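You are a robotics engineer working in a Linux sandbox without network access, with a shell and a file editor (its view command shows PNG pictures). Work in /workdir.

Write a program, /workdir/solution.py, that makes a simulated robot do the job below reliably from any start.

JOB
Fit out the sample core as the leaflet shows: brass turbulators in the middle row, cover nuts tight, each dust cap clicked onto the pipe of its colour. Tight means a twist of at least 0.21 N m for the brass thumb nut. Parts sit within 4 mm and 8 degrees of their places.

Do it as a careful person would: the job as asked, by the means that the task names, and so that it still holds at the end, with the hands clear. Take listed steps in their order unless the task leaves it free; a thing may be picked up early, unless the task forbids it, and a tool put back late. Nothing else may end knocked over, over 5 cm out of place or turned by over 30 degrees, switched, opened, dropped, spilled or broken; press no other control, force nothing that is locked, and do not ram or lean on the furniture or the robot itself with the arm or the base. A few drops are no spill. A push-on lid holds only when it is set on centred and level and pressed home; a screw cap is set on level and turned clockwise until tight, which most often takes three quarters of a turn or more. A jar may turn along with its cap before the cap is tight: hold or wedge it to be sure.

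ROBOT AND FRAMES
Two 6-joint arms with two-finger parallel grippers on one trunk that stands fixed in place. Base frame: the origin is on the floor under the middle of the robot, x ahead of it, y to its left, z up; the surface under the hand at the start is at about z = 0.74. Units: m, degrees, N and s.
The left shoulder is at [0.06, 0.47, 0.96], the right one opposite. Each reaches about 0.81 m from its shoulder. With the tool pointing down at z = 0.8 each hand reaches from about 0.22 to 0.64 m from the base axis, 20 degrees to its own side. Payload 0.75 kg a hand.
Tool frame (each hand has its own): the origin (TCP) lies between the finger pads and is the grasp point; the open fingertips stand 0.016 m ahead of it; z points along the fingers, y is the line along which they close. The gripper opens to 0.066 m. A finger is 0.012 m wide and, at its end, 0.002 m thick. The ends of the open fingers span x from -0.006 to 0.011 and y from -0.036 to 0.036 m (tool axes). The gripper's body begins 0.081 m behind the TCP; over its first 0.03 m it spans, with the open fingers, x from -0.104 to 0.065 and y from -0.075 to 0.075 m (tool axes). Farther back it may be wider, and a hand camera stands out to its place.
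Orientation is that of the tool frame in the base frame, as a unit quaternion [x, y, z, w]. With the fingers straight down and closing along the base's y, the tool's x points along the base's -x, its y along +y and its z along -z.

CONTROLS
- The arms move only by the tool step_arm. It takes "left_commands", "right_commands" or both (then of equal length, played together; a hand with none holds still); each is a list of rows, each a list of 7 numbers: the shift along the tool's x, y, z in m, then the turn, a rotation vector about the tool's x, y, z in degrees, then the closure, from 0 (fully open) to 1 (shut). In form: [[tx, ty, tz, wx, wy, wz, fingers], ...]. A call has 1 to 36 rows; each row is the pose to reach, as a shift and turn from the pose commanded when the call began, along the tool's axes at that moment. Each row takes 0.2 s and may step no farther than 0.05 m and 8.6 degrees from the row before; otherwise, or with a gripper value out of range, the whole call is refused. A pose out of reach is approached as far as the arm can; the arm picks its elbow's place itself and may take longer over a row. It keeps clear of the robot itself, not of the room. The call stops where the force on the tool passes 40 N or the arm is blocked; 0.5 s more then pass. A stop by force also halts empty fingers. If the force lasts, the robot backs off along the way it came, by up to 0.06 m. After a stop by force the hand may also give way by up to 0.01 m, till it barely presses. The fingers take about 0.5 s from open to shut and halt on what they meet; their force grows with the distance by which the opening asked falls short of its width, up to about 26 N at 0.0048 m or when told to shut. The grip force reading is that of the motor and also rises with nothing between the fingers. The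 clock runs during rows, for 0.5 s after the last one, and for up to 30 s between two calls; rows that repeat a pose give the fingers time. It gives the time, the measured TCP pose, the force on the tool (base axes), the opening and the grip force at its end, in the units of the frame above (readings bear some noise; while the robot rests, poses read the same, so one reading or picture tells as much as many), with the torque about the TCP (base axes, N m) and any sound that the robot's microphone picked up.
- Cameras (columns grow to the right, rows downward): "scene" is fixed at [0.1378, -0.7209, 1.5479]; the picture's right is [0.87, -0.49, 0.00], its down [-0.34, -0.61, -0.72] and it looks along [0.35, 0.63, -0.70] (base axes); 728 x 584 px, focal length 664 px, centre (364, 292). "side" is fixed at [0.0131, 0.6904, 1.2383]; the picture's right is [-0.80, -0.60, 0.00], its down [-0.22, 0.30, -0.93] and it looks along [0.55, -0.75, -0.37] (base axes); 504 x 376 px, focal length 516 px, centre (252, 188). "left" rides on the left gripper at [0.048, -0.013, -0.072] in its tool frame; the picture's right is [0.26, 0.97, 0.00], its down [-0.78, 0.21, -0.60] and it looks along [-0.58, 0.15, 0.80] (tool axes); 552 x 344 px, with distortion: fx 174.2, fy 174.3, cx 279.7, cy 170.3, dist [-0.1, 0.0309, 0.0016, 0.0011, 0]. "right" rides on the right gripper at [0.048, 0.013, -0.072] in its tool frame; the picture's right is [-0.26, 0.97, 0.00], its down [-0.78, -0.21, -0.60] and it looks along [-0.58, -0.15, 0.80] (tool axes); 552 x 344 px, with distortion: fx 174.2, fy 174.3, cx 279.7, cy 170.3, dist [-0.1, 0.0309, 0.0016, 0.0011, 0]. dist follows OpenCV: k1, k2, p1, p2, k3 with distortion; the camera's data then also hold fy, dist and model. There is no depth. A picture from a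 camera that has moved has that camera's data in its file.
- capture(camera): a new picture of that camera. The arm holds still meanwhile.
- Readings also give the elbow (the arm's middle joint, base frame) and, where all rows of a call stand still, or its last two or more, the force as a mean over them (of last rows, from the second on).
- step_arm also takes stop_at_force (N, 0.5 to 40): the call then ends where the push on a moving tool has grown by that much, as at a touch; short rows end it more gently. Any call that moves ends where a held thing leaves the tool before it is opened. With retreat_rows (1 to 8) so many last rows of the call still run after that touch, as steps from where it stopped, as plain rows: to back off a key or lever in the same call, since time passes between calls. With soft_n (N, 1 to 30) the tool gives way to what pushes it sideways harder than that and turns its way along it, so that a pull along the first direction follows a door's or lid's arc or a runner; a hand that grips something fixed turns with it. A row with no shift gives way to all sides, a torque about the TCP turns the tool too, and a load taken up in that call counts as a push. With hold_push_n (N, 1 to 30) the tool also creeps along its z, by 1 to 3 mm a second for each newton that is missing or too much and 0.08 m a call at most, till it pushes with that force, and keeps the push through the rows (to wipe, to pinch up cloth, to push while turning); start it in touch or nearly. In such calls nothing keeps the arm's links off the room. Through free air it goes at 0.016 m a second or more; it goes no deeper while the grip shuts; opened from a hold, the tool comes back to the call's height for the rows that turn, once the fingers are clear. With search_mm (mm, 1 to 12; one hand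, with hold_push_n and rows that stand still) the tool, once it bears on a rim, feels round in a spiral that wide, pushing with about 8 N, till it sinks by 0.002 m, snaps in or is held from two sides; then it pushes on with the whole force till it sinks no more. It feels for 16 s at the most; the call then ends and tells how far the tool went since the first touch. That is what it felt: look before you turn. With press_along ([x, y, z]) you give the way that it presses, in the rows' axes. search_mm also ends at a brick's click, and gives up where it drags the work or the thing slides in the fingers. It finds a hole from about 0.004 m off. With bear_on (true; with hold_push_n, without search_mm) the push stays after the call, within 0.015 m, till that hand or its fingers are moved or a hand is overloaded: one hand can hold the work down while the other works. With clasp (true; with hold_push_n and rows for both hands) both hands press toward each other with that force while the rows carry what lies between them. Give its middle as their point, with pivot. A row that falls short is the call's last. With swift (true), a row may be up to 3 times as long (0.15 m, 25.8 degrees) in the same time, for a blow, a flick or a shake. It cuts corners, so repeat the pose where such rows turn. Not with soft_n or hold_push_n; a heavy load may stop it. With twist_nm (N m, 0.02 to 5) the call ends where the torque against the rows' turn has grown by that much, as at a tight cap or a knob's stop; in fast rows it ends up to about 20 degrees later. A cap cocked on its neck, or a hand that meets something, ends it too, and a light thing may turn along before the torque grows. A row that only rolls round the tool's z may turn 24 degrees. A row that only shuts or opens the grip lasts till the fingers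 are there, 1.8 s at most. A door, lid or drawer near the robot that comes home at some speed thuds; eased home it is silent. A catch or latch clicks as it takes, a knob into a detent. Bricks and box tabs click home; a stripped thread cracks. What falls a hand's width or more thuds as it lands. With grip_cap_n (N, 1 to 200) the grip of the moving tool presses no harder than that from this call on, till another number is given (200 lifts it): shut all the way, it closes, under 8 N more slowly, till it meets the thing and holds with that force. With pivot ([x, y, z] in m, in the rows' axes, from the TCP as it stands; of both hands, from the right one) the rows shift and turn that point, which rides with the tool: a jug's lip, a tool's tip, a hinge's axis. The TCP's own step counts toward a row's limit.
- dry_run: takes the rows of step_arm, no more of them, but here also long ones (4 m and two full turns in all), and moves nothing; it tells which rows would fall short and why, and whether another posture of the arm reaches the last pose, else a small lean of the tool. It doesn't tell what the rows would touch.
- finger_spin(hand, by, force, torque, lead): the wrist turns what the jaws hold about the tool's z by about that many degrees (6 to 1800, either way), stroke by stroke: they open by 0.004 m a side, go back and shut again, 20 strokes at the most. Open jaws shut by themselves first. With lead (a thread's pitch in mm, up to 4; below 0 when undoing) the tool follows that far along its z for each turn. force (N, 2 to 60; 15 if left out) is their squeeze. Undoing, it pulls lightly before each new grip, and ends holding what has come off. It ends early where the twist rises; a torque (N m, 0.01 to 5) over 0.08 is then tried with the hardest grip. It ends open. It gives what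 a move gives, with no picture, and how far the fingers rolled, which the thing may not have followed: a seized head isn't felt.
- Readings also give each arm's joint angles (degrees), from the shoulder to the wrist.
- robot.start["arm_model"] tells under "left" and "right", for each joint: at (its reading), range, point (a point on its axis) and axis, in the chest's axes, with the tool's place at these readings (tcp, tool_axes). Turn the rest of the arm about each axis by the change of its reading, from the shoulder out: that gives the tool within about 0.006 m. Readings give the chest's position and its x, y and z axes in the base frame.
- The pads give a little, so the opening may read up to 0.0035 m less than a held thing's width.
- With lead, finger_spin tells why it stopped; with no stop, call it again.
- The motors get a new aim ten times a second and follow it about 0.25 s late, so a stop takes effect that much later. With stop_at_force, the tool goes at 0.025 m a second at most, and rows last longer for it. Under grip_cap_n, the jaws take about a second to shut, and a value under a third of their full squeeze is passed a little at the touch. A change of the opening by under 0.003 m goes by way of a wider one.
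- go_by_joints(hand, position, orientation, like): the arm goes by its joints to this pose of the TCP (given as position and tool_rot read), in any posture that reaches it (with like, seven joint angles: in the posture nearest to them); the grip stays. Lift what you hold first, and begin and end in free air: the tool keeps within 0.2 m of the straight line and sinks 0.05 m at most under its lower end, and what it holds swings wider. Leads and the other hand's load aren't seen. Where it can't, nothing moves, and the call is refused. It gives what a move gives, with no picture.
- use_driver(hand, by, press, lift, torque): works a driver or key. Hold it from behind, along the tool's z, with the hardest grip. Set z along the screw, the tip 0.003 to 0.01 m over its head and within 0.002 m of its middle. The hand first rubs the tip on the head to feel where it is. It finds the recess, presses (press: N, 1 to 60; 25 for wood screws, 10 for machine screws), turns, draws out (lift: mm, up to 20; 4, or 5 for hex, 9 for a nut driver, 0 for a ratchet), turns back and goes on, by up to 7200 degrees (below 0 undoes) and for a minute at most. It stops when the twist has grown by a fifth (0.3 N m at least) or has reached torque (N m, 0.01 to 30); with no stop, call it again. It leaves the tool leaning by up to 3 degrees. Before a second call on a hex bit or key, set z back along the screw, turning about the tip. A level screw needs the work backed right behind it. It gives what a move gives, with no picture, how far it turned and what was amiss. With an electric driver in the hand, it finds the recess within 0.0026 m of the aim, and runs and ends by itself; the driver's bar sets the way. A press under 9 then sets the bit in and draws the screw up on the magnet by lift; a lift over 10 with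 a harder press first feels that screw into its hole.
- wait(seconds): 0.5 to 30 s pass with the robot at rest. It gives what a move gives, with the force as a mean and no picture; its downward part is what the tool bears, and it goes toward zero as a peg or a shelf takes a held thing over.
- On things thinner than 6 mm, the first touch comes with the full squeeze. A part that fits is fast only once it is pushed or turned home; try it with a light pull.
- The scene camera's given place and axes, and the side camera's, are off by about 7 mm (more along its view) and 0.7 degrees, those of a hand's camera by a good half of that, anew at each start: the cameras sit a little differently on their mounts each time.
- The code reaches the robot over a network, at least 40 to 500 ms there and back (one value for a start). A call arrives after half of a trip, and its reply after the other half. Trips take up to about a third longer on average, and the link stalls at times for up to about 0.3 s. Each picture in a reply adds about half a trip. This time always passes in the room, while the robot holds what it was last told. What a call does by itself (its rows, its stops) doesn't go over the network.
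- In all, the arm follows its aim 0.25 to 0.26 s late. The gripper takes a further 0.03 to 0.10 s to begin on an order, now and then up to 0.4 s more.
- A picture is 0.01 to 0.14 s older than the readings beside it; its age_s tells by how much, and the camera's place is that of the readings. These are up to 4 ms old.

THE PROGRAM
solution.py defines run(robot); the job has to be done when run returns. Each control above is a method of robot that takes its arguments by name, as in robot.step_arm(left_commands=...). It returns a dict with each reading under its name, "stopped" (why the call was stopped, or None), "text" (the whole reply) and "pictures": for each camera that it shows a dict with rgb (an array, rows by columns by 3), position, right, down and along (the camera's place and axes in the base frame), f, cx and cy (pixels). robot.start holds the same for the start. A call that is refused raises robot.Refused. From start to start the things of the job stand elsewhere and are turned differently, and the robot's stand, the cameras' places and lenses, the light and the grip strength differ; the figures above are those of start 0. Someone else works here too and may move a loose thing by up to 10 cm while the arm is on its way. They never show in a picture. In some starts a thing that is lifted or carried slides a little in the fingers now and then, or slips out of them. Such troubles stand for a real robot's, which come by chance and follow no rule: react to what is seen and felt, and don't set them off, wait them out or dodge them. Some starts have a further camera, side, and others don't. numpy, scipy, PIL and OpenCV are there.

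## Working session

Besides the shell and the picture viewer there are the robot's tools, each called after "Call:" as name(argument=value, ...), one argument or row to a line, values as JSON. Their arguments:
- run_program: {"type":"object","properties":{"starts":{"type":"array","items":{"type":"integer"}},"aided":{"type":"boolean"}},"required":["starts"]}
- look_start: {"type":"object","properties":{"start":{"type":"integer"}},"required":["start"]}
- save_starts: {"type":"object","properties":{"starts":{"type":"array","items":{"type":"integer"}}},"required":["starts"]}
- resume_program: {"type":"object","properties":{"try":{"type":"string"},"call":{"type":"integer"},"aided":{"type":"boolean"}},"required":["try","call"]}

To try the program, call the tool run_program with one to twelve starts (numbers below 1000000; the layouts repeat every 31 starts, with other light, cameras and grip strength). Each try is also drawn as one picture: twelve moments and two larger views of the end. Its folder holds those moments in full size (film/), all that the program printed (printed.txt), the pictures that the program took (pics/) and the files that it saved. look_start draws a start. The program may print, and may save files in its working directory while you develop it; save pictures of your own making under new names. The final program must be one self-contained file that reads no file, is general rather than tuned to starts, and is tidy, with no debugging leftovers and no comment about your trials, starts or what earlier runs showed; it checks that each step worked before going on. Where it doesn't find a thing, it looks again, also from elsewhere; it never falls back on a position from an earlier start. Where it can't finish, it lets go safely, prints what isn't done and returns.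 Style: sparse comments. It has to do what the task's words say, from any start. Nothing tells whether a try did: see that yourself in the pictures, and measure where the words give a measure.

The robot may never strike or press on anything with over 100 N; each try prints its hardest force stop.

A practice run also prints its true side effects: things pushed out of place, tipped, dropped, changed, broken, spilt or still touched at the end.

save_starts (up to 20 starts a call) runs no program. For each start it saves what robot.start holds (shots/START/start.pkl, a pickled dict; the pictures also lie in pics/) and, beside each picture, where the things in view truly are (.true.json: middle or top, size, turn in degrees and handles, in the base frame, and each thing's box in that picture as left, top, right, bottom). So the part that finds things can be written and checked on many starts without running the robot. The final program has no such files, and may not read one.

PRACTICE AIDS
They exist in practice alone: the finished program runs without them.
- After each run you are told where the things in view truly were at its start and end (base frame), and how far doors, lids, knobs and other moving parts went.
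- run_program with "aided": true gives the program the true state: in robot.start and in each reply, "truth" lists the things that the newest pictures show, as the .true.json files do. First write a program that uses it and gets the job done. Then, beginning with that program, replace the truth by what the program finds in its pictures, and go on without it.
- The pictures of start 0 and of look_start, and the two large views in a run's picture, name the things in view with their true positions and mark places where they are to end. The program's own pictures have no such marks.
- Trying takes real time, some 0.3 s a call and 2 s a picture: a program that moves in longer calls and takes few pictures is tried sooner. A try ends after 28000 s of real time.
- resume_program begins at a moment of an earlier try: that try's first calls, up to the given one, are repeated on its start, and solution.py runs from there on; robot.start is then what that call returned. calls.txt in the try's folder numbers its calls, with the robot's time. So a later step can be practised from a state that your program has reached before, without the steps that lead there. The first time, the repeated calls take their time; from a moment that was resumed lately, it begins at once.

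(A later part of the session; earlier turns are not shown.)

```bash
cd /workdir; cat src/c_parts.py src/d_arm.py
```

```text
# ---------------------------------------------------------------- the parts' shapes

TABLE = 0.74
SHEET = TABLE + 0.072
HALF_SHEET = (0.062, 0.100)
BACK_ROW = [np.array([0.032, 0.038 * k, 0]) for k in (-1.5, -0.5, 0.5, 1.5)]
MIDDLE_ROW = [np.array([0.0, 0.038 * k, 0]) for k in (-1, 0, 1)]
FRONT_ROW = [hole * (-1, 1, 1) for hole in BACK_ROW]
TUBES = BACK_ROW + MIDDLE_ROW + FRONT_ROW
TUBE_RADIUS = 10.4 * MM


def core_model(eye):
    e = Edges()
    for n, hole in enumerate(TUBES):
        e.circle(hole, TUBE_RADIUS, LIGHT, -0.6, 20, tag=n)
    e.slab(eye, HALF_SHEET, -3 * MM, 0, WARM, 0.2, tag=-1)
    return e


SLOTS = [np.array([0.046 * i, 0.040 * j, 0]) for i in (-1.5, -0.5, 0.5, 1.5) for j in (-1, 0, 1)]
HALF_RACK = (0.092, 0.070)
HALF_TAB, TAB, BLADE = 14 * MM, 14 * MM, 66 * MM
STUDS = [0.085 * Y, -0.085 * Y]
STUD = 36 * MM
PIPES, PIPE_RADIUS = [np.array([0, 0.135, 0.003]), np.array([0, -0.135, 0.003])], 8 * MM


def rack_model(eye):
    e = Edges()
    for n, slot in enumerate(SLOTS):
        e.circle(slot, 10.5 * MM, LIGHT, -0.4, 16, tag=n)
    for out, along, d, w in ((X, Y, *HALF_RACK), (-X, Y, *HALF_RACK), (Y, X, *HALF_RACK[::-1]), (-Y, X, *HALF_RACK[::-1])):
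        if eye @ out < d:
            e.line(d * out - (w - 4 * MM) * along, d * out + (w - 4 * MM) * along, out, WARM, 0.25, tag=-1)
    return e


def blade_model(eye):
    """A turbulator's blade, half a turn of twist below the tab's foot."""
    e = Edges()
    u = np.linspace(0.22, 0.95, 36)
    turn = 185 * DEG * u * u * (3 - 2 * u)
    for side in (-1, 1):
        out = side * np.column_stack([np.cos(turn), np.sin(turn), 0 * u])
        P = out * np.interp(u, (0.82, 1), (9.1 * MM, 4 * MM))[:, None] + (1.5 * MM - BLADE * u[:, None]) * Z
        tangent, sight = unit(np.gradient(P, axis=0)), unit(P - eye)
        e.add(P, tangent, unit(np.cross(tangent, sight)), ANY, 0.25)
    return e


def tab_model(eye):
    e = Edges()
    across = unit(np.cross(X, TAB * Z - eye))
    for side in (-1, 1):
        top = TAB * Z + side * 0.9 * MM * across
        e.line(top - 13 * MM * X, top + 13 * MM * X, side * across, ANY, 0.25, 1.5 * MM)
        end = side * HALF_TAB * X
        e.line(end + MM * Z, end + (TAB - MM) * Z, unit(np.cross(Z, end - eye)), ANY, 0.25, 1.5 * MM)
    return e


GASKET, HALF_WINDOW, STAND = 2 * MM, (0.050, 0.0737), 16 * MM
COVER, HALF_COVER = 25 * MM, (0.060, 0.100)
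NOZZLE, NOZZLE_RADIUS = 24 * MM, 22 * MM
NUT, KNURL, NUT_RADIUS = 15 * MM, 10.5 * MM, 13.8 * MM
CAP, CAP_RADIUS = 17 * MM, 11.2 * MM


def gasket_model(eye):
    e = Edges()
    e.slab(eye, HALF_SHEET, -GASKET, 0, GREEN, 0.25, 4 * MM)
    e.slab(eye, HALF_WINDOW, -GASKET, 0, GREEN, 0.25, 4 * MM, window=True)
    for stud in STUDS:
        e.circle(stud - GASKET / 2 * Z, 4.2 * MM, GREEN, -0.25, 12, tag=1)
    return e


def cover_model(eye, hue=WARM):
    e = Edges()
    e.slab(eye, HALF_COVER, -COVER, 0, hue, 0.2, 4 * MM)
    for out, along, d, w in ((X, Y, *HALF_COVER), (Y, X, *HALF_COVER[::-1])):
        if abs(eye @ out) > d + 0.02:
            out = out * np.sign(eye @ out)
            e.line(d * out - (w - 2 * MM) * along, d * out + (w - 2 * MM) * along, out, LIGHT, 0.2, 4 * MM, tag=2)
    corners = np.array([(i * HALF_COVER[0], j * HALF_COVER[1], 0) for i in (-1, 1) for j in (-1, 1)])
    sideways = unit(np.cross(Z, corners - eye)) @ eye
    for n, side in ((sideways.argmax(), 1), (sideways.argmin(), -1)) if norm(eye[:2]) > 0.12 else ():
        e.line(corners[n] - 2 * MM * Z, corners[n] - (COVER - 2 * MM) * Z, side * unit(np.cross(Z, corners[n] - eye)),
               hue, 0.2, 2 * MM, tag=3)
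    for stud in STUDS:
        e.circle(stud, 4.9 * MM, LIGHT, -0.5, 14, tag=1)
    if eye[2] > NOZZLE + 0.02:
        e.circle(NOZZLE * Z, 19 * MM, LIGHT, -0.4, 30, tag=4)
    e.circle(0 * Z, NOZZLE_RADIUS, LIGHT, -0.2, 30, eye, tag=5)
    return e


def covered_model(eye):
    """The seated cover, and the pipe at its nearer end."""
    e = cover_model(eye, ANY)
    for pipe in PIPES:
        if eye @ unit(pipe * Y) > 0.09:
            e.circle(pipe - (GASKET + COVER) * Z, PIPE_RADIUS, ANY, 0.25, 40, tag=6)
    return e


class Round:
    """The shape and colour of a nut or a cap; its frame is in its top face."""

    def __init__(self, name, hue, height, radius):
        self.name, self.hue, self.height, self.radius = name, hue, height, radius
        self.rims = np.array([radius * heading(a) - z * Z for a in np.arange(0, 360, 20) * DEG for z in (0, height)])

    def model(self, eye):
        e = Edges()
        wall = KNURL if self.hue == YELLOW else self.height
        e.drum(eye, -wall * Z, wall, self.radius, self.hue, 0.4)
        if self.hue == YELLOW:
            e.circle(0 * Z, 4.45 * MM, LIGHT, -0.4, 16, tag=1)
        return e

    def sight(self, view, p):
        """The middle of its top face, if it stands on the table near a point."""
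        T = inv(view.pose) @ flat([*p[:2], TABLE + self.height])
        T = search(view, self.model, T, np.eye(6)[:, :2] * 2 * MM, 2 * MM, 60, 3)
        fit = refine(view, self.model, T, np.r_[3 * MM, 3 * MM, 0.2 * MM, 1e-3, 1e-3, 1e-3], (2.5, 1.5))
        T, ring = view.pose @ fit.T, np.array([heading(a) for a in np.arange(0, 360, 20) * DEG])
        own, around = tone(view, put(T, 0.62 * self.radius * ring)), tone(view, put(T, 0.026 * ring - 8 * MM * Z))
        middle = tone(view, put(T, 1.5 * MM * ring))
        if own is None or around is None or middle is None or fit.count < 28 or fit.share < 0.66:
            return None
        red, blue, yellow = (own - around)[[RED, BLUE, YELLOW]]
        hue = RED if red > 0.6 else BLUE if blue > 0.42 else YELLOW if yellow > 0.18 and red > 0.08 else None
        hollow = self.hue != YELLOW or middle[LIGHT] < own[LIGHT] - 0.08
        return T[:3, 3] if hue == self.hue and hollow else None


THUMB_NUT = Round("thumb nut", YELLOW, NUT, NUT_RADIUS)
RED_CAP, BLUE_CAP = Round("red cap", RED, CAP, CAP_RADIUS), Round("blue cap", BLUE, CAP, CAP_RADIUS)


PAD, PINCH = np.array([2.5 * MM, 0, 10 * MM]), np.array([2 * MM, 0, 14 * MM])


def finger_points(opening, side, points):
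    """Points on a finger, given in mm as (x, outward from the pad, z), in the tool's frame."""
    return (np.array(points) * MM + opening / 2 * Y) * (1, side, 1)


def fingers_model(opening):
    def model(eye):
        e = Edges()
        for side in (-1, 1):
            for ends, out, step in (([(4.1, 0.15, 15.5), (-0.2, 0.05, 15.3)], Z - side * Y, 0.8 * MM),
                                    ([(-2.6, 0.3, 12.6), (-21.9, 5.7, -40.2)], -X - side * Y, 4 * MM),
                                    ([(8.55, 3.55, 12.3), (13.1, 12.9, -9.8)], X + side * Y + Z, 2 * MM)):
                e.line(*finger_points(opening, side, ends), out, LIGHT, -0.5, step)
        return e
    return model


FINGER_HULLS = [[(-2, 0, 15.5), (6, 0, 15.5), (8, 3, 15), (-2, 3, 15), (15.5, 17.5, -20), (17, 3, -20),
                 (-26, 6, -50), (-27, 8, -58), (17, 3, -50)],
                [(15.5, 18, -22), (16, 4, -22), (18, 26, -33), (18, 5, -31), (22.5, 32, -43), (23, 6, -42),
                 (24, 33, -53), (20, 8, -68), (20, 33, -68), (-25, 8, -68), (-25, 33, -68)]]


def filled(points):
    """The points, and more along every line between two of them."""
    t = np.linspace(0, 1, 6)[:, None, None, None]
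    return (points[:, None] * t + points[None] * (1 - t)).reshape(-1, 3)


@functools.cache
def hand_cloud(opening, sign):
    """Points on the hand's surface in the tool's frame, each with the room it is to be given."""
    def ring(z, x0, x1, y0, y1):
        return [(x, y, z) for x in (x0, (x0 + x1) / 2, x1) for y in np.linspace(y0, y1, 2 + int((y1 - y0) / 9))]

    zs = np.r_[15.4:-20:-3.0, -22:-80:-6.0]
    knots = (-80, -53, -43, -20, 12, 15.4)
    sections = zip(zs, *(np.interp(zs, knots, v) for v in ((-25, -26, -23, -15, -3, -2), (22, 24, 23, 17, 8.6, 6),
                                                           (0, 0, 0, 0, 0, 0), (33, 33, 32, 20, 4.5, 3))))
    finger = [point for section in sections for point in ring(*section)]
    rest = (ring(-81, -24, 24, -75, 75) + ring(-105, -24, 24, -75, 75) + ring(-96, -104, -60, -25, 25)
            + ring(-130, -40, 40, -40, 40) + ring(-165, -40, 40, -40, 40)
            + [(x, y - 14 * sign, z) for depth, reach in ((-70, 58), (-82, 66), (-94, 62))
               for x, y, z in ring(depth, 32, reach, -13, 13)])
    P = np.vstack([finger_points(opening, side, finger) for side in (-1, 1)] + [np.array(rest) * MM])
    return P, np.interp(P[:, 2], (-0.07, 0.012), (11 * MM, 3.5 * MM))


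def block(T, half, top, radius=0.0):
    """An obstacle that stands on the table: a box with rounded sides, up to a height above its frame."""
    return [T[0, 3], T[1, 3], yaw_of(T), half[0], half[1], radius, T[2, 3] + top]


def gaps(P, blocks, table=True):
    """How far each point is from the nearest obstacle, or from the table."""
    x, y, yaw, hx, hy, radius, top = np.array(blocks).T
    dx, dy = P[:, :1] - x, P[:, 1:2] - y
    u = np.abs(dx * np.cos(yaw) + dy * np.sin(yaw)) - hx
    v = np.abs(dy * np.cos(yaw) - dx * np.sin(yaw)) - hy
    side = np.hypot(np.maximum(u, 0), np.maximum(v, 0)) + np.minimum(np.maximum(u, v), 0) - radius
    over = P[:, 2:] - top
    gap = np.hypot(np.maximum(side, 0), np.maximum(over, 0)) + np.minimum(np.maximum(side, over), 0)
    return np.minimum(gap.min(1), P[:, 2] - TABLE) if table else side.min(1)


# ---------------------------------------------------------------- arms

WRIST = 0.2
STRETCH = 0.593
OPEN = 0.066
LIFTABLE = 1.33
TRUNK = 0.179
FRESH, FELT, KEPT = range(3)


class Chain:
    """An arm's kinematics."""

    def __init__(self, model, chest):
        self.used = [i for i, axis in enumerate(model["axis"]) if norm(axis) > 0.5]
        self.at = np.radians(model["at"])[self.used]
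        self.limits = np.radians(model["range"])[self.used]
        self.axes = unit(np.array(model["axis"])[self.used])
        self.points = np.array(model["point"])[self.used] + chest
        self.tcp = frame(chest + model["tcp"], squared_up(np.transpose(model["tool_axes"])))
        self.shoulder = self.points[1]

    def forward(self, q):
        T, axes, points = np.eye(4), [], []
        for axis, point, turn in zip(self.axes, self.points, q - self.at):
            axes.append(T[:3, :3] @ axis)
            points.append(put(T, point))
            R = rot(axis * turn)
            T = T @ frame(point - R @ point, R)
        return T @ self.tcp, np.array(axes), np.array(points)

    def misfit(self, T, q):
        now, axes, points = self.forward(q)
        return (np.r_[T[:3, 3] - now[:3, 3], rotvec(T[:3, :3] @ now[:3, :3].T)],
                np.vstack([np.cross(axes, now[:3, 3] - points).T, axes.T]))

    def inverse(self, T, q):
        for _ in range(60):
            miss, J = self.misfit(T, q)
            if np.abs(miss).max() < 1e-6:
                return q
            step = np.linalg.solve(J.T @ J + 1e-7 * np.eye(6), J.T @ miss)
            q = q + step * min(1.0, 0.25 / np.abs(step).max())
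        raise Trouble("a pose is out of reach")

    def toward(self, T, q, ease=0.1):
        """The next joint angles on a path; a nearly straight wrist gives up some turn rather than spin."""
        weight, rolls, start = sigmas(30, 1) ** 2, np.array([0, 0, 0, 1, 0, 1]), q
        for _ in range(30):
            miss, J = self.misfit(T, q)
            hold = rolls * max(0.0, ease - 0.4 * min(abs(q[4]), abs(start[4]))) ** 2 + 1e-7
            step = np.linalg.solve(J.T * weight @ J + np.diag(hold), J.T * weight @ miss + hold * (start - q))
            q = q + step * min(1.0, 0.25 / max(np.abs(step).max(), 1e-9))
            if np.abs(step).max() < 1e-6:
                break
        if norm(miss[:3]) > 2 * MM:
            raise Trouble("a pose is out of reach")
        return q

    def carry(self, q, wrist):
        """Brings the wrist to a point by the three great joints."""
        q = q.copy()
        for _ in range(12):
            now, axes, points = self.forward(q)
            at = put(now, -WRIST * Z)
            if norm(wrist - at) < 1e-5:
                break
            step = np.linalg.solve(np.cross(axes[:3], at - points[:3]).T, wrist - at)
            q[:3] += step * min(1.0, 0.3 / np.abs(step).max())
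        return q

    def posture(self, T):
        """The joint angles for a pose, with the elbow up and the forearm rolled least."""
        to, home = (put(P, -WRIST * Z) - self.shoulder for P in (T, self.tcp))
        if norm(to) > STRETCH + 0.009:
            raise Trouble("a pose is out of reach")
        q = self.at.copy()
        q[0] += wrap(np.arctan2(to[1], to[0]) - np.arctan2(home[1], home[0])) * self.axes[0, 2]
        q = self.carry(q, self.shoulder + to)
        q[3:] = 0, 0.7, 0
        q = wrap(self.inverse(T, q))
        return wrap(q * (1, 1, 1, 1, -1, 1) + np.array([0, 0, 0, np.pi, 0, np.pi])) if abs(q[3]) > 125 * DEG else q


def steps_to(length, step):
    n = int(np.ceil(length / step)) if length > MM else 0
    return [length * (k + 1) / n for k in range(n)]


def between(A, B, t):
    """A pose on the way from A to B; the wrist goes straight, so it stays within reach."""
    R = A[:3, :3] @ rot(t * rotvec(A[:3, :3].T @ B[:3, :3]))
    return frame((1 - t) * put(A, -WRIST * Z) + t * put(B, -WRIST * Z) + WRIST * R[:, 2], R)


def apart(A, B, shift, turn):
    """How many steps of this shift and turn lie between two poses."""
    d = untwist(inv(A) @ B)
    return max(norm(d[:3]) / shift, norm(d[3:]) / turn)


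class Arm:
    """One arm, moved in true poses: the joints' offsets, their sag and their friction are made up for."""

    DEAD = np.array([0.012, 0.02, 0.025, 0.05, 0.05, 0.08]) * DEG
    GIVE = np.array([0.22, 0.19, 0.15, 0.7, 0.7, 4.0]) * DEG

    def __init__(self, robot, side):
        self.robot, self.side = robot, side
        self.sign = 1 if side == "left" else -1
        self.chain = Chain(robot.start["arm_model"][side], np.round(robot.start["chest position"], 2))
        self.offset, self.way, self.extra = np.zeros((3, 6))
        self.closure = self.weight = self.width = 0.0
        self.heard = ""
        cloud = hand_cloud(OPEN, self.sign)[0]
        self.hull, self.load, self.stopped = cloud[ConvexHull(cloud).vertices], np.zeros((0, 3)), None
        self.note(robot.wait(seconds=1.0))
        view = View(robot.capture(camera=side)["pictures"][side])
        self.mount = self.mount_read = inv(self.chain.forward(self.q)[0]) @ view.read
        self.swing_to(self.q)

    def note(self, reply):
        self.reply = reply
        read = frame(reply[self.side + "_position"], Rotation.from_quat(reply[self.side + "_tool_rot"]).as_matrix())
        self.q = self.chain.inverse(read, np.radians(reply[self.side + "_joint angles"])[self.chain.used])
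        self.opening = reply[self.side + "_opening"]
        self.force = np.array(reply[self.side + "_force"])
        self.heard += "".join(line for line in reply["text"].splitlines() if line.startswith("heard"))

    @property
    def tool(self):
        return self.chain.forward(self.q + self.offset)[0]

    def bearing(self, p):
        d = p - self.chain.shoulder
        return np.arctan2(d[1], d[0])

    def stretch(self, T):
        return norm(put(T, -WRIST * Z) - self.chain.shoulder)

    def links(self, T):
        """The elbow and the wrist in a pose, from the shoulder."""
        wrist = put(T, -WRIST * Z) - self.chain.shoulder
        up = np.arcsin(wrist[2] / norm(wrist)) + np.arccos(min(norm(wrist) / 0.606, 1))
        return 0.303 * (np.cos(up) * unit(wrist * (X + Y)) + np.sin(up) * Z), wrist

    def strain(self, T):
        """How awkward a pose is for the arm: stretched, cramped, near the trunk, or with the wrist nearly straight."""
        elbow, wrist = self.links(T)
        bend = np.degrees(np.arccos(unit(wrist - elbow) @ T[:3, 2]))
        slope = np.degrees(np.arcsin(elbow[2] / norm(elbow)))
        room = (self.hull @ T[0, :3]).min() + T[0, 3] - TRUNK
        if norm(wrist) > STRETCH or slope < 14 or room < 0:
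            return np.inf
        excess = ((norm(wrist) - 0.55) / 0.02, (0.28 - norm(wrist)) / 0.04, (24 - bend) / 6, (bend - 85) / 10,
                  (20 - slope) / 4, (0.02 - room) / 0.01)
        return float(np.sum(np.maximum(excess, 0) ** 2))

    def burden(self, T, weight=None):
        """The moment on the shoulder in kg m. Not far past LIFTABLE it holds the arm but cannot raise it."""
        reaches = [norm(p[:2]) for p in (*self.links(T), T[:3, 3] - self.chain.shoulder)]
        return np.dot(reaches, (1.14, 1.18, 0.48 + (self.weight if weight is None else weight)))

    def hoisted(self, T, height):
        """A pose raised by the elbow alone."""
        elbow, wrist = self.links(T)
        out = np.sqrt(norm(wrist - elbow) ** 2 - ((wrist - elbow)[2] + height) ** 2) - norm((wrist - elbow)[:2])
        return shifted(T, height * Z + out * unit(wrist * (X + Y)))

    def crowding(self, T, opening, blocks):
        """How close the hand comes to things in a pose."""
        P, room = hand_cloud(round(opening, 3), self.sign)
        share = (gaps(put(T, P), blocks) / room).min()
        return np.inf if share < 0.3 else 9 * max(1 - share, 0) ** 2

    def face(self, p, grip, blocks, opening_of, cost_of=lambda azimuth: 0, lift=0.06):
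        """The cheapest azimuth for a grip on an upright thing at a point: cost and azimuth."""
        options = []
        for turn in np.arange(-110, 111, 5) * DEG:
            azimuth = self.bearing(p) + turn
            T = flat(p, azimuth) @ grip
            cost = cost_of(azimuth) + (turn / (70 * DEG)) ** 2 + max(self.strain(T), self.strain(shifted(T, lift * Z)))
            options.append((cost, azimuth, T))
        best = (np.inf, None)
        for cost, azimuth, T in sorted(options, key=lambda option: option[0]):
            if cost >= best[0]:
                break
            best = min(best, (cost + self.crowding(T, opening_of(azimuth), blocks), azimuth), key=lambda o: o[0])
        return best

    def look(self):
        view = View(self.robot.capture(camera=self.side)["pictures"][self.side])
        view.q = self.q = self.chain.inverse(view.read @ inv(self.mount_read), self.q)
        view.pose = self.tool @ self.mount
        for side in (-1, 1):
            for hull in FINGER_HULLS:
                view.hide(put(inv(self.mount), filled(finger_points(self.opening, side, hull))))
        return view

    def joints(self, poses, start=None, ease=0.1):
        path = [self.q if start is None else start]
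        for T in poses:
            q = self.chain.toward(T, path[-1] + self.offset, ease) - self.offset
            if np.any(np.abs(q - self.chain.limits.mean(1)) > np.ptp(self.chain.limits, axis=1) / 2 - 2 * DEG):
                raise Trouble("a joint would pass its limit")
            path.append(q)
        return path[1:]

    def swing_to(self, aim):
        """Goes by the joints; this also makes the motors' aim known again."""
        T, like = self.chain.forward(aim)[0], np.zeros(7)
        like[self.chain.used] = np.degrees(aim)
        self.note(self.robot.go_by_joints(hand=self.side, position=T[:3, 3].tolist(), like=like.tolist(),
                                          orientation=Rotation.from_matrix(T[:3, :3]).as_quat().tolist()))
        self.aim = aim

    def send(self, aims, closure=None, **options):
        """Plays the motors' aims, with more rows wherever a step is too long."""
        self.closure = self.closure if closure is None else float(np.clip(closure, 0, 1))
        steps, last = [], self.aim
        for aim in aims:
            n = 1 + int(apart(self.chain.forward(last)[0], self.chain.forward(aim)[0], 0.044, 7.8 * DEG))
            steps += [last + (aim - last) * (k + 1) / n for k in range(n)]
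            last = aim
        for first in range(0, len(steps), 36):
            poses, back = [self.chain.forward(q)[0] for q in steps[first:first + 36]], inv(self.chain.forward(self.aim)[0])
            rows = [(untwist(back @ T) / sigmas(1, DEG)).tolist() + [self.closure] for T in poses]
            self.note(self.robot.step_arm(**{self.side + "_commands": rows}, **options))
            self.stopped = self.reply["stopped"]
            if self.stopped:
                self.swing_to(self.q + self.lag(self.q)[0])
                break
            self.aim = self.chain.inverse(poses[-1], self.q)
        if len(self.load) and ("left the tool" in (self.stopped or "") or not self.spans(self.width)):
            raise Slipped("a part slipped from the %s hand" % self.side)

    def spans(self, width):
        """Whether the shut fingers have something of about this width between them."""
        return self.opening > 0.25 * MM and abs(self.opening - width) < 6 * MM

    def lag(self, q):
        """How far each motor trails its aim by the weight it bears, and by friction against the way it turns."""
        T = self.chain.forward(q)[0]
        out, load = norm(self.links(T)[1][:2]), self.weight * norm((T[:3, 3] - self.chain.shoulder)[:2])
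        return (np.array([0, 0.26 - 3.69 * out - 2.4 * load, -0.35 - 1.2 * load, 0, -0.3 - load, 0]) * DEG,
                np.array([0.13, 0.22 + 1.65 * out + 0.6 * load, 0.25, 0.08, 0.08, 0.08]) * DEG)

    def give(self, q, force):
        """How far past its place each soft joint is to be aimed for the pads to press down with a force."""
        T, axes, points = self.chain.forward(q + self.offset)
        return -force * self.GIVE * np.cross(axes, put(T, PAD) - points)[:, 2]

    def follow(self, path, closure=None, hold=2, lag=FRESH, press=0.0, **options):
        """Goes through the joint angles; each motor is aimed ahead by its lag: as reckoned, as felt now, or as before."""
        if lag != KEPT:
            sag, band = self.lag(self.q)
            self.extra = (self.aim - self.q - sag - self.way * band) * (lag == FELT)
        at, aim, aims = self.q, self.aim, []
        for last, goal in zip([self.q] + path, path):
            brisk = max(0.7, 14 * (1.47 - self.burden(self.chain.forward(last)[0]))) * DEG
            n = 1 + int(max(last[1] - goal[1], 0) / brisk)
            for q in np.linspace(last, goal, n + 1)[1:]:
                moves = np.abs(q - at) > self.DEAD
                self.way = np.where(moves, np.sign(q - at), self.way)
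                sag, band = self.lag(q)
                aim = np.where(moves, q + sag + self.extra + self.way * band + self.give(q, press), aim)
                at = np.where(moves, q, at)
                aims.append(aim)
        self.send(aims + [aim] * hold, closure, **options)

    def go(self, *goals, pace=0.035, **options):
        """Goes straight by way of the goals."""
        poses, last = [], self.tool
        for goal in goals:
            n = 1 + int(apart(last, goal, pace, min(7.5 * DEG, pace / 0.2)))
            poses += [between(last, goal, (k + 1) / n) for k in range(n)]
            last = goal
        self.follow(self.joints(poses), **options)

    def creep(self, shift, pace=0.006, hold=1, **options):
        """Shifts the tool a little, with the motors' lag taken as it is now."""
        self.go(shifted(self.tool, shift), pace=pace, hold=hold, lag=FELT, **options)

    def push(self, force):
        """Presses down where the tool is."""
        (sag, band), give = self.lag(self.q), self.give(self.q, force)
        self.way = np.clip(give / band, -1, 1)
        aim = self.q + sag + self.way * band + give
        self.send([(self.aim + aim) / 2, aim, aim])

    def settle(self, point, target, heights, within=0.5 * MM, tries=3):
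        """Lowers a point of the tool onto the vertical through a target, step by step."""
        for height in heights:
            self.creep((target + height * Z - put(self.tool, point)) * (0.75, 0.75, 0.85))
        for _ in range(tries):
            miss = target + heights[-1] * Z - put(self.tool, point)
            if norm(miss[:2]) < within and miss[2] > -1.5 * MM:
                break
            self.creep(0.75 * np.r_[miss[:2], min(miss[2], -0.4 * MM)])
        return put(self.tool, point) - target

    def dock(self, goal, points, heights, within=0.5 * MM, tries=4):
        """Lowers the tool toward a pose, step by step, until these points of it lie over their places."""
        for n, height in enumerate(list(heights) + [heights[-1]] * tries):
            miss = put(goal, points) + height * Z - put(self.tool, points)
            rise = miss[:, 2].mean()
            if n >= len(heights) and np.linalg.norm(miss[:, :2], axis=1).max() < within and rise > -1.5 * MM:
                break
            step = between(self.tool, shifted(goal, (height - max(rise + 0.4 * MM, 0)) * Z), 0.8)
            if self.weight and self.burden(step) > LIFTABLE:
                step = shifted(step, min(0.0, 0.55 * (self.joints([step])[0] - self.q)[1]) * Z)
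            self.go(step, pace=0.006, hold=1, lag=FELT)
        return put(self.tool, points) - put(goal, points)

    def lowest(self, T):
        return put(T, np.vstack([self.hull, self.load]))[:, 2].min()

    def travel(self, goal, floor, opening=None):
        """Rises, crosses by the joints with the hand and its load above a floor, and sinks to the goal."""
        closure = None if opening is None else 1 - opening / OPEN
        here, last = self.tool, self.chain.posture(goal) - self.offset
        rise = self.joints([shifted(here, h * Z) for h in steps_to(floor - self.lowest(here), 0.03)], None, 0.25)
        sink = self.joints([shifted(goal, h * Z) for h in steps_to(floor - self.lowest(goal), 0.025)], last, 0.25)
        start, (end, *sink) = (rise or [self.q])[-1], sink[::-1] + [last]
        n = 1 + int(max(np.abs((end - start) / np.radians([5, 6, 8, 12, 8, 12]))))
        cross = []
        for q in np.linspace(start, end, n + 1)[1:] + self.offset:
            T = self.chain.forward(q)[0]
            cross.append(self.chain.carry(q, put(T, -WRIST * Z) + max(0.0, floor - self.lowest(T)) * Z) - self.offset)
        if rise and closure is not None:
            self.follow(rise, hold=0)
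            rise = []
        self.follow(rise + cross + sink, closure)
        if self.stopped:
            raise Trouble("the %s arm was stopped on its way" % self.side)

    def grip(self, opening, rows=2, **options):
        self.send([self.aim] * rows, 1 - opening / OPEN, **options)

    def take(self, T, points, width):
        """Shuts the fingers on a part at T, and gives its pose in the tool's frame."""
        self.grip(0, rows=5)
        if not self.spans(width):
            raise Slipped("the %s hand missed a part" % self.side)
        held = inv(self.tool) @ T
        self.load, self.width = put(held, points), width
        return held

    def let_go(self, opening, rise=0.0):
        self.load, self.weight = self.load[:0], 0.0
        self.grip(opening, rows=3)
        if rise:
            self.go(shifted(self.tool, rise * Z), pace=0.012)


class Survey:
    """Finds the core's place, the joints' offsets and the cameras' mounts from sightings of core and fingers."""

    def __init__(self, arms):
        self.arms = arms
        self.core = None
        self.sightings = []
        self.mounts = {arm: np.zeros(6) for arm in arms}

    def add(self, arm, q, fit):
        """A sighting of the core, or of the fingers where q is None."""
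        weight = np.linalg.inv(0.3 * fit.cov + np.diag(sigmas(0.25 * MM, 0.1 * DEG) ** 2))
        self.sightings.append((arm, q, fit.T, weight))
        for _ in range(3 if len(self.sightings) < 30 else 1):
            self.improve()

    def improve(self):
        sigma = np.r_[1, 1, 0.1 * MM, 1, np.tile(np.r_[np.array([1.5, 1, 1, 3, 3, 4]) * DEG,
                                                         2.5 * MM, 2.5 * MM, 4.5 * MM, [0.4 * DEG] * 3], 2)]
        state = np.concatenate([[0, 0, 0 if self.core is None else self.core[2, 3] - SHEET, 0]]
                               + [np.r_[arm.offset, self.mounts[arm]] for arm in self.arms])
        H, g = np.diag(sigma ** -2.0), -state / sigma ** 2
        for arm, q, seen, weight in self.sightings:
            J, at = np.zeros((6, len(state))), 4 + 12 * self.arms.index(arm)
            T = inv(arm.mount)
            if q is not None:
                tool, axes, points = arm.chain.forward(q + arm.offset)
                T = T @ inv(tool) @ self.core
                back = self.core[:3, :3].T
                J[:3, :3], J[5, 3] = back, 1
                J[:, at:at + 6] = -np.vstack([back @ np.cross(axes, self.core[:3, 3] - points).T, back @ axes.T])
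            back = T[:3, :3].T
            J[:3, at + 6:at + 9] = J[3:, at + 9:at + 12] = -back
            J[:3, at + 9:at + 12] = -back @ np.cross(np.eye(3), T[:3, 3]).T
            miss = untwist(inv(seen) @ T)
            trust = 1 / (1 + miss @ weight @ miss / 50) if len(self.sightings) > 14 else 1
            H += trust * J.T @ weight @ J
            g -= trust * J.T @ weight @ miss
        step = np.linalg.solve(H, g)
        if self.core is not None:
            self.core = flat(self.core[:3, 3] + step[:3], yaw_of(self.core) + step[3])
        for arm, d in zip(self.arms, step[4:].reshape(-1, 12)):
            arm.offset = arm.offset + d[:6]
            self.mounts[arm] = self.mounts[arm] + d[6:]
            arm.mount = arm.mount_read @ twist(self.mounts[arm])
```

```bash
cd /workdir; cat src/e_bench.py src/f_turb.py
```

```text
# ---------------------------------------------------------------- finding things

def viewpoint(point, distance, azimuth, lean, roll=0.0):
    """The tool's pose that shows a point in the clear part of the hand camera's picture."""
    R = leaning(azimuth, lean) @ rot(Z * roll)
    return frame(point - R @ (np.array([0.048, 0, -0.072]) + distance * unit(np.array([-0.17, 0, 1]))), R)


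class Bench:
    """Both arms, and what their cameras have found."""

    def __init__(self, robot):
        self.robot = robot
        self.left, self.right = self.arms = [Arm(robot, "left"), Arm(robot, "right")]
        self.survey = Survey(self.arms)
        self.rack = self.busy = None
        self.lying, self.standing = [], []
        self.floor = SHEET + STUD + 0.014

    @property
    def core(self):
        return self.survey.core

    def park(self, arm):
        azimuth = -arm.sign * 12 * DEG
        home = frame(arm.chain.shoulder + 0.33 * heading(azimuth) + 0.03 * Z, leaning(azimuth, 10 * DEG))
        arm.travel(home, self.floor + 0.01)

    def call_on(self, arm):
        """Gives the bench to one arm; the other stands back."""
        for other in self.arms:
            if other is not arm and self.busy in (other, None):
                self.park(other)
        self.busy = arm

    def persist(self, step, tries=4):
        """Does a step, and begins it anew whenever its part gets away."""
        for left in reversed(range(tries)):
            try:
                return step()
            except Slipped as slip:
                print("Trying again:", slip)
                self.busy.let_go(min(self.busy.width + 0.02, OPEN), 0.03)
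                if not left:
                    raise

    def regard(self, arm, point, distance, swing=0.0, lean=30 * DEG, roll=0.0):
        """Takes a picture of a point, leaning farther where the arm is too short."""
        self.call_on(arm)
        while True:
            goal = viewpoint(point, distance, arm.bearing(point) + swing, lean, roll)
            if arm.stretch(goal) < STRETCH - 0.01:
                break
            lean, distance = min(lean + 2 * DEG, 50 * DEG), distance + 4 * MM
        arm.travel(shifted(goal, max(0.0, self.floor - arm.lowest(goal)) * Z), self.floor)
        return arm.look()

    def sight_fingers(self, arm, view):
        view.hidden, hidden = np.zeros_like(view.hidden), view.hidden
        model, T = fingers_model(arm.opening), inv(arm.mount_read)
        doubt = np.r_[3 * MM, 3 * MM, 4 * MM, [0.4 * DEG] * 3]
        fit = refine(view, model, search(view, model, T, np.diag(doubt), 1.2 * MM), 3 * doubt, prior=T)
        view.hidden = hidden
        if fit.share > 0.8:
            self.survey.add(arm, None, fit)
        return fit.share > 0.8

    def sight_core(self, arm, view, places=None, swing=0.0):
        fits = []
        for place in places or [self.core]:
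            T = inv(view.pose) @ place
            if swing:
                T = search(view, core_model, T, spread(T, sigmas(swing / 8, DEG), swing), 3 * MM)
            fits.append(refine(view, core_model, T, sigmas(0.02, 10 * DEG), (4, 2.5, 1.5) if swing else (2.5, 1.5)))
        fit = max(fits, key=lambda f: f.count)
        if fit.count < 110 or fit.share < 0.6:
            return False
        if self.core is None:
            place = view.pose @ fit.T
            self.survey.core = flat([*place[:2, 3], SHEET], yaw_of(place))
        self.survey.add(arm, view.q, fit)
        view.pose = arm.chain.forward(view.q + arm.offset)[0] @ arm.mount
        return True

    def calibrate(self, arm):
        ahead = np.array([0.56, 0.0, SHEET])
        for distance, shift, swing in ((0.28, 0, 0), (0.34, 0.12, 15), (0.34, -0.12, -15), (0.42, 0, 0)):
            centre = ahead + shift * Y if self.core is None else self.core[:3, 3]
            view = self.regard(arm, centre, distance, swing * DEG, 33 * DEG)
            self.sight_fingers(arm, view)
            places = scan(view, core_model, centre, (0.16, 0.2), np.arange(-24, 25, 4) * DEG, keep=3)
            if self.sight_core(arm, view, places, 3 * DEG):
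                break
        else:
            raise Trouble("the core is not in sight")
        seen = 0
        for n, (distance, swing, lean, roll) in enumerate((
                (0.2, 0, 38, 0), (0.21, 32, 28, 0), (0.24, 30, 42, -28), (0.33, 0, 45, 30), (0.26, -10, 15, -25),
                (0.21, -32, 28, 0), (0.22, -30, 44, 25), (0.18, 0, 30, 0))):
            view = self.regard(arm, self.core[:3, 3], distance, swing * DEG, lean * DEG, roll * DEG)
            if n % 3 == 0:
                self.sight_fingers(arm, view)
            seen += self.sight_core(arm, view, swing=(2 if n < 4 else 0.7) * DEG)
        if seen < 5:
            raise Trouble("the %s arm could not be calibrated" % arm.side)

    def fixed_blocks(self):
        core = self.core
        blocks = [block(core, HALF_SHEET, 0)]
        blocks += [block(core @ frame(stud), (0, 0), STUD, 4 * MM) for stud in STUDS]
        blocks += [block(core @ frame(pipe), (0, 0), 0, 9 * MM) for pipe in PIPES]
        blocks += [block(core @ frame((0.16 + d) * X + 0.04 * Y), (0.06, 0.14), 1.85 * d) for d in (0.015, 0.04, 0.07)]
        return blocks + self.standing + ([] if self.rack is None else [block(self.rack, HALF_RACK, 0)])

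    def all_blocks(self, but=None):
        return self.fixed_blocks() + [block(frame(p), (0, 0), 0, kind.radius) for kind, p in self.lying if p is not but]

    def spot_rounds(self, view, centre, half):
        """Notes the nuts and caps that a picture shows on the table."""
        for kind in (THUMB_NUT, RED_CAP, BLUE_CAP):
            for spot in spots(view, kind.hue, np.r_[centre[:2], TABLE + 8 * MM], half):
                p = kind.sight(view, spot) if gaps(spot[None] + 0.03 * Z, self.fixed_blocks())[0] > 0 else None
                if p is not None:
                    self.lying = [(k, q) for k, q in self.lying if norm(q - p) > 0.02 and (k is not kind or k is THUMB_NUT)]
                    self.lying.append((kind, p))

    def find_rounds(self, wanted):
        """Looks over the table until all the wanted nuts and caps are known."""
        for arm, x, y in ((self.right, -0.15, -0.06), (self.right, -0.1, -0.24), (self.left, -0.15, 0.08),
                          (self.right, -0.26, -0.2), (self.left, -0.26, 0), (self.right, 0.02, -0.2),
                          (self.left, 0, 0.18), (self.right, -0.1, -0.4), (self.left, -0.2, 0.25)):
            if self.knows(wanted):
                break
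            centre = np.r_[put(self.core, [x, y, 0])[:2], TABLE]
            self.spot_rounds(self.regard(arm, centre, 0.27, lean=14 * DEG), centre, (0.22, 0.26))
        return self.knows(wanted)

    def knows(self, wanted):
        known = [kind for kind, _ in self.lying]
        return all(known.count(kind) >= wanted.count(kind) for kind in wanted)

    def find_round(self, kind):
        if not self.find_rounds([kind]):
            raise Trouble("no %s is in sight" % kind.name)
        return [p for other, p in self.lying if other is kind]

    def find_rack(self):
        arm, guess = self.left, np.array([0.49, 0.24, SHEET])
        for shift, distance in ((0, 0.26), (0.07 * Y, 0.3), (-0.07 * X, 0.3), (0.07 * X, 0.34)):
            view = self.regard(arm, guess + shift, distance, 10 * DEG, 28 * DEG)
            places = scan(view, rack_model, guess, (0.17, 0.18), np.arange(-56, 57, 4) * DEG, keep=3)
            fits = [refine(view, rack_model, inv(view.pose) @ T, sigmas(4 * MM, 2 * DEG) * (1, 1, 0.3, 0.1, 0.1, 1))
                    for T in places]
            fit = max(fits, key=lambda f: f.count)
            if fit.count > 130 and fit.share > 0.6:
                self.rack = levelled(view.pose @ fit.T)
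                view = self.face_rack()
                if view:
                    return view
        raise Trouble("the rack is not in sight")

    def face_rack(self):
        """Looks at the tabs' faces, and makes sure of the rack's place."""
        swing = np.clip(yaw_of(self.rack) - self.left.bearing(self.rack[:3, 3]), -35 * DEG, 35 * DEG)
        view = self.regard(self.left, self.rack[:3, 3], 0.21, swing, 38 * DEG)
        fit = refine(view, rack_model, inv(view.pose) @ self.rack, sigmas(2 * MM, DEG) * (1, 1, 1, 0.1, 0.1, 1))
        if fit.count > 160 and fit.share > 0.62:
            self.rack = levelled(view.pose @ fit.T)
            return view


# ---------------------------------------------------------------- turbulators

TIP_GAP = 3.5 * MM
DROPS = np.array([1, 7, 13, 21, 30]) * MM
FLOOR = SHEET + STUD + 0.014
LEANS = [float(lean) for lean in np.arange(6, 67, 3) * DEG]


class Hole:
    """A hole of the rack or the core, and the turbulator that hangs in it."""

    def __init__(self, p, metal=None, yaw=0.0):
        self.p, self.metal, self.yaw = p, metal, yaw

    def block(self):
        return block(flat(self.p, self.yaw), (HALF_TAB - 2 * MM, 0), TAB, 3 * MM)


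@functools.cache
def tab_grip(lean):
    """The tool's pose on a tab that lies along x, in the frame of its hole."""
    R = leaning(0, lean)
    P = hand_cloud(0.0, 1)[0]
    low = (P[P[:, 2] > 0] @ R.T)[:, 2].min()
    return frame(-(R @ PINCH) * (X + Y) + (TIP_GAP - low) * Z, R)


def straddle(skew):
    """The opening that clears a tab which lies askew between the fingers."""
    return 14 * MM + 18 * MM * np.tan(abs(skew))


class Turbulators:
    def __init__(self, bench):
        self.bench = bench
        view = bench.find_rack()
        self.slots = [Hole(put(bench.rack, slot), yaw=yaw_of(bench.rack) - 90 * DEG) for slot in SLOTS]
        self.tubes = [Hole(put(bench.core, tube)) for tube in TUBES]
        self.along = yaw_of(bench.core) + 90 * DEG
        self.read_rack(view)

    def read_rack(self, view):
        rack = self.bench.rack
        wood = tone(view, put(rack, [(x, y, 0) for x in np.linspace(-0.085, 0.085, 12) for y in (-0.063, 0.063)]))
        face = np.array([(0, y, z) for y in np.linspace(-8, 8, 5) for z in (7, 9, 11)]) * MM
        for hole, slot in zip(self.slots, SLOTS):
            seen = tone(view, put(rack, slot + face))
            if seen is not None:
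                light, yellow = (seen - wood)[[LIGHT, YELLOW]]
                hole.metal = "brass" if yellow > 0.17 else "steel" if max(abs(light), -2 * yellow) > 0.2 else None

    def blocks(self, near, but=None):
        return self.bench.fixed_blocks() + [hole.block() for hole in self.slots + self.tubes
                                            if hole.metal and hole is not but and norm(hole.p - near) < 0.19]

    def plan(self, arm, source, target, along=None):
        """Cost, lean and the two azimuths for moving a turbulator; its tab may be wanted along a heading."""
        def skew(azimuth):
            return wrap(azimuth - source.yaw, np.pi)

        def pick_cost(azimuth):
            return (skew(azimuth) / (22 * DEG)) ** 2 if abs(skew(azimuth)) < 42 * DEG else np.inf

        def place_cost(azimuth):
            if along is None:
                return (wrap(azimuth - self.along, np.pi) / (80 * DEG)) ** 2
            return (wrap(azimuth - along, np.pi) / (35 * DEG)) ** 2

        plans = []
        around_source, around_target = self.blocks(source.p), self.blocks(target.p, source)
        for lean in LEANS[3:]:
            grip = tab_grip(lean)
            second, place = min((arm.face(target.p + drop * Z, grip, around_target, lambda _: 8 * MM,
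                                          lambda a: place_cost(a) + drop / 0.01, 0.11 - drop) for drop in DROPS[2::2]),
                                key=lambda option: option[0])
            if second < np.inf:
                first, pick = arm.face(source.p, grip, around_source, lambda a: straddle(skew(a)), pick_cost, 0.11)
                plans.append((first + second + (lean / (50 * DEG)) ** 2, lean, pick, place))
        return min(plans, key=lambda plan: plan[0], default=(np.inf,))

    def pick(self, arm, hole, lean, azimuth):
        """Draws a turbulator from its hole and gives its pose in the tool's frame."""
        goal = flat(hole.p, azimuth) @ tab_grip(lean)
        arm.travel(shifted(goal, 0.024 * Z), FLOOR, straddle(wrap(azimuth - hole.yaw, np.pi)))
        arm.settle(put(inv(goal), hole.p), hole.p, np.array([17, 11, 4, 0]) * MM, 0.8 * MM, 2)
        held = arm.take(flat(hole.p, azimuth), [-BLADE * Z], MM)
        hole.yaw = azimuth
        arm.creep((BLADE + 0.012) * Z, pace=0.012, hold=0)
        return frame(held[:3, 3] * (X + Z), rot(Y * np.arctan2(held[0, 2], held[2, 2])))

    def in_hand(self, arm, held, doubt):
        """Where the blade hangs now; None if the hand is empty."""
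        view = arm.look()
        for sigma in (doubt, 3 * doubt):
            T, clear = match(view, blade_model, inv(arm.mount) @ held @ frame(-3 * MM * Z),
                             np.array([1.2 * sigma, 0.4, 4, 0.3, sigma, 0.5]) * sigmas(MM, DEG), 0.7 * MM, int(300 * sigma))
            if clear > 0.56:
                return arm.mount @ T

    def insert(self, arm, hole, held, azimuth):
        """Lowers the held turbulator into a hole as far as there is room for the hand, and lets go."""
        def at(height):
            return flat(hole.p + height * Z, azimuth) @ inv(held)

        blocks = self.blocks(hole.p)
        drop = min(DROPS[::-1], key=lambda h: arm.strain(at(h)) + arm.crowding(at(h), 8 * MM, blocks) + h / 0.01)
        arm.travel(at(BLADE + 0.018), FLOOR)
        for attempt in range(4):
            seen = self.in_hand(arm, held, 1 + 2 * min(attempt, 1))
            held = held if seen is None else seen
            tip = put(held, -BLADE * Z)
            if tilt_of(arm.tool @ held) > 3 * DEG:
                arm.travel(at(BLADE + 0.018), SHEET + 0.01)
            arm.settle(tip, hole.p, np.array([10, 5]) * MM, 1.0 * MM, 2)
            for depth in np.linspace(12 * MM, BLADE - drop, 3):
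                arm.creep(hole.p - depth * Z - put(arm.tool, tip), pace=0.008)
                sunk = hole.p[2] - put(arm.tool, tip)[2]
                if arm.stopped or sunk < depth - 6 * MM:
                    break
            if sunk > 24 * MM:
                return arm.let_go(8 * MM, 0.03)
            arm.go(shifted(arm.tool, (sunk + 0.018) * Z), pace=0.012)
        raise Trouble("a turbulator does not go in")

    def read_tab(self, view, hole, around):
        """Measures how the tab in a hole is turned; False if none is seen."""
        yaws = hole.yaw + np.arange(-around, around + 1, 18) * DEG
        T, clear = max((match(view, tab_model, inv(view.pose) @ flat(hole.p, yaw),
                              np.array([1, 1, 0.5, 0.5, 0.5, 8]) * sigmas(MM, DEG), 0.8 * MM, 100) for yaw in yaws),
                       key=lambda found: found[1])
        if clear > 0.56:
            hole.yaw = yaw_of(view.pose @ T)
        return clear > 0.56

    def move(self, arm, source, target, plan):
        _, lean, first, second = plan
        metal = source.metal
        self.bench.call_on(arm)
        held = self.pick(arm, source, lean, first)
        source.metal = None
        self.insert(arm, target, held, second)
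        target.metal, target.yaw = metal, second

    def route(self, tube, row, metal):
        """The moves that fill a tube; what the left arm cannot reach it leaves in a nearer tube for the right one."""
        left, right = self.bench.arms
        sources = [slot for slot in self.slots if slot.metal == metal]
        if not sources:
            raise Trouble("no %s turbulator is left" % metal)

        def fetch(target, along=None):
            plan, source = min(((self.plan(left, slot, target, along), slot) for slot in sources), key=lambda o: o[0][0])
            return left, source, target, plan

        direct = fetch(tube)
        routes = [(direct[3][0], [direct])]
        stops = [stop for stop in self.tubes if not stop.metal and stop is not tube
                 and (stop in row or (stop in self.tubes[4:7]) != (metal == "brass"))]
        for stop in stops if routes[0][0] > 9 else []:
            first = fetch(stop, right.bearing(stop.p))
            if first[3][0] < np.inf:
                second = self.plan(right, Hole(stop.p, metal, first[3][3]), tube)
                cost = 0.6 * (first[3][0] + second[0]) + (2 if stop in row else 4)
                routes.append((cost, [first, (right, stop, tube, second)]))
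        cost, route = min(routes, key=lambda o: o[0])
        if cost == np.inf:
            raise Trouble("a tube is out of reach")
        return route

    def fill(self, row, metal):
        for tube in row:
            for leg in self.route(tube, row, metal):
                self.move(*leg)

    def run(self):
        for row, metal in ((self.tubes[:4], "steel"), (self.tubes[4:7], "brass"), (self.tubes[7:], "steel")):
            self.fill(row, metal)
```

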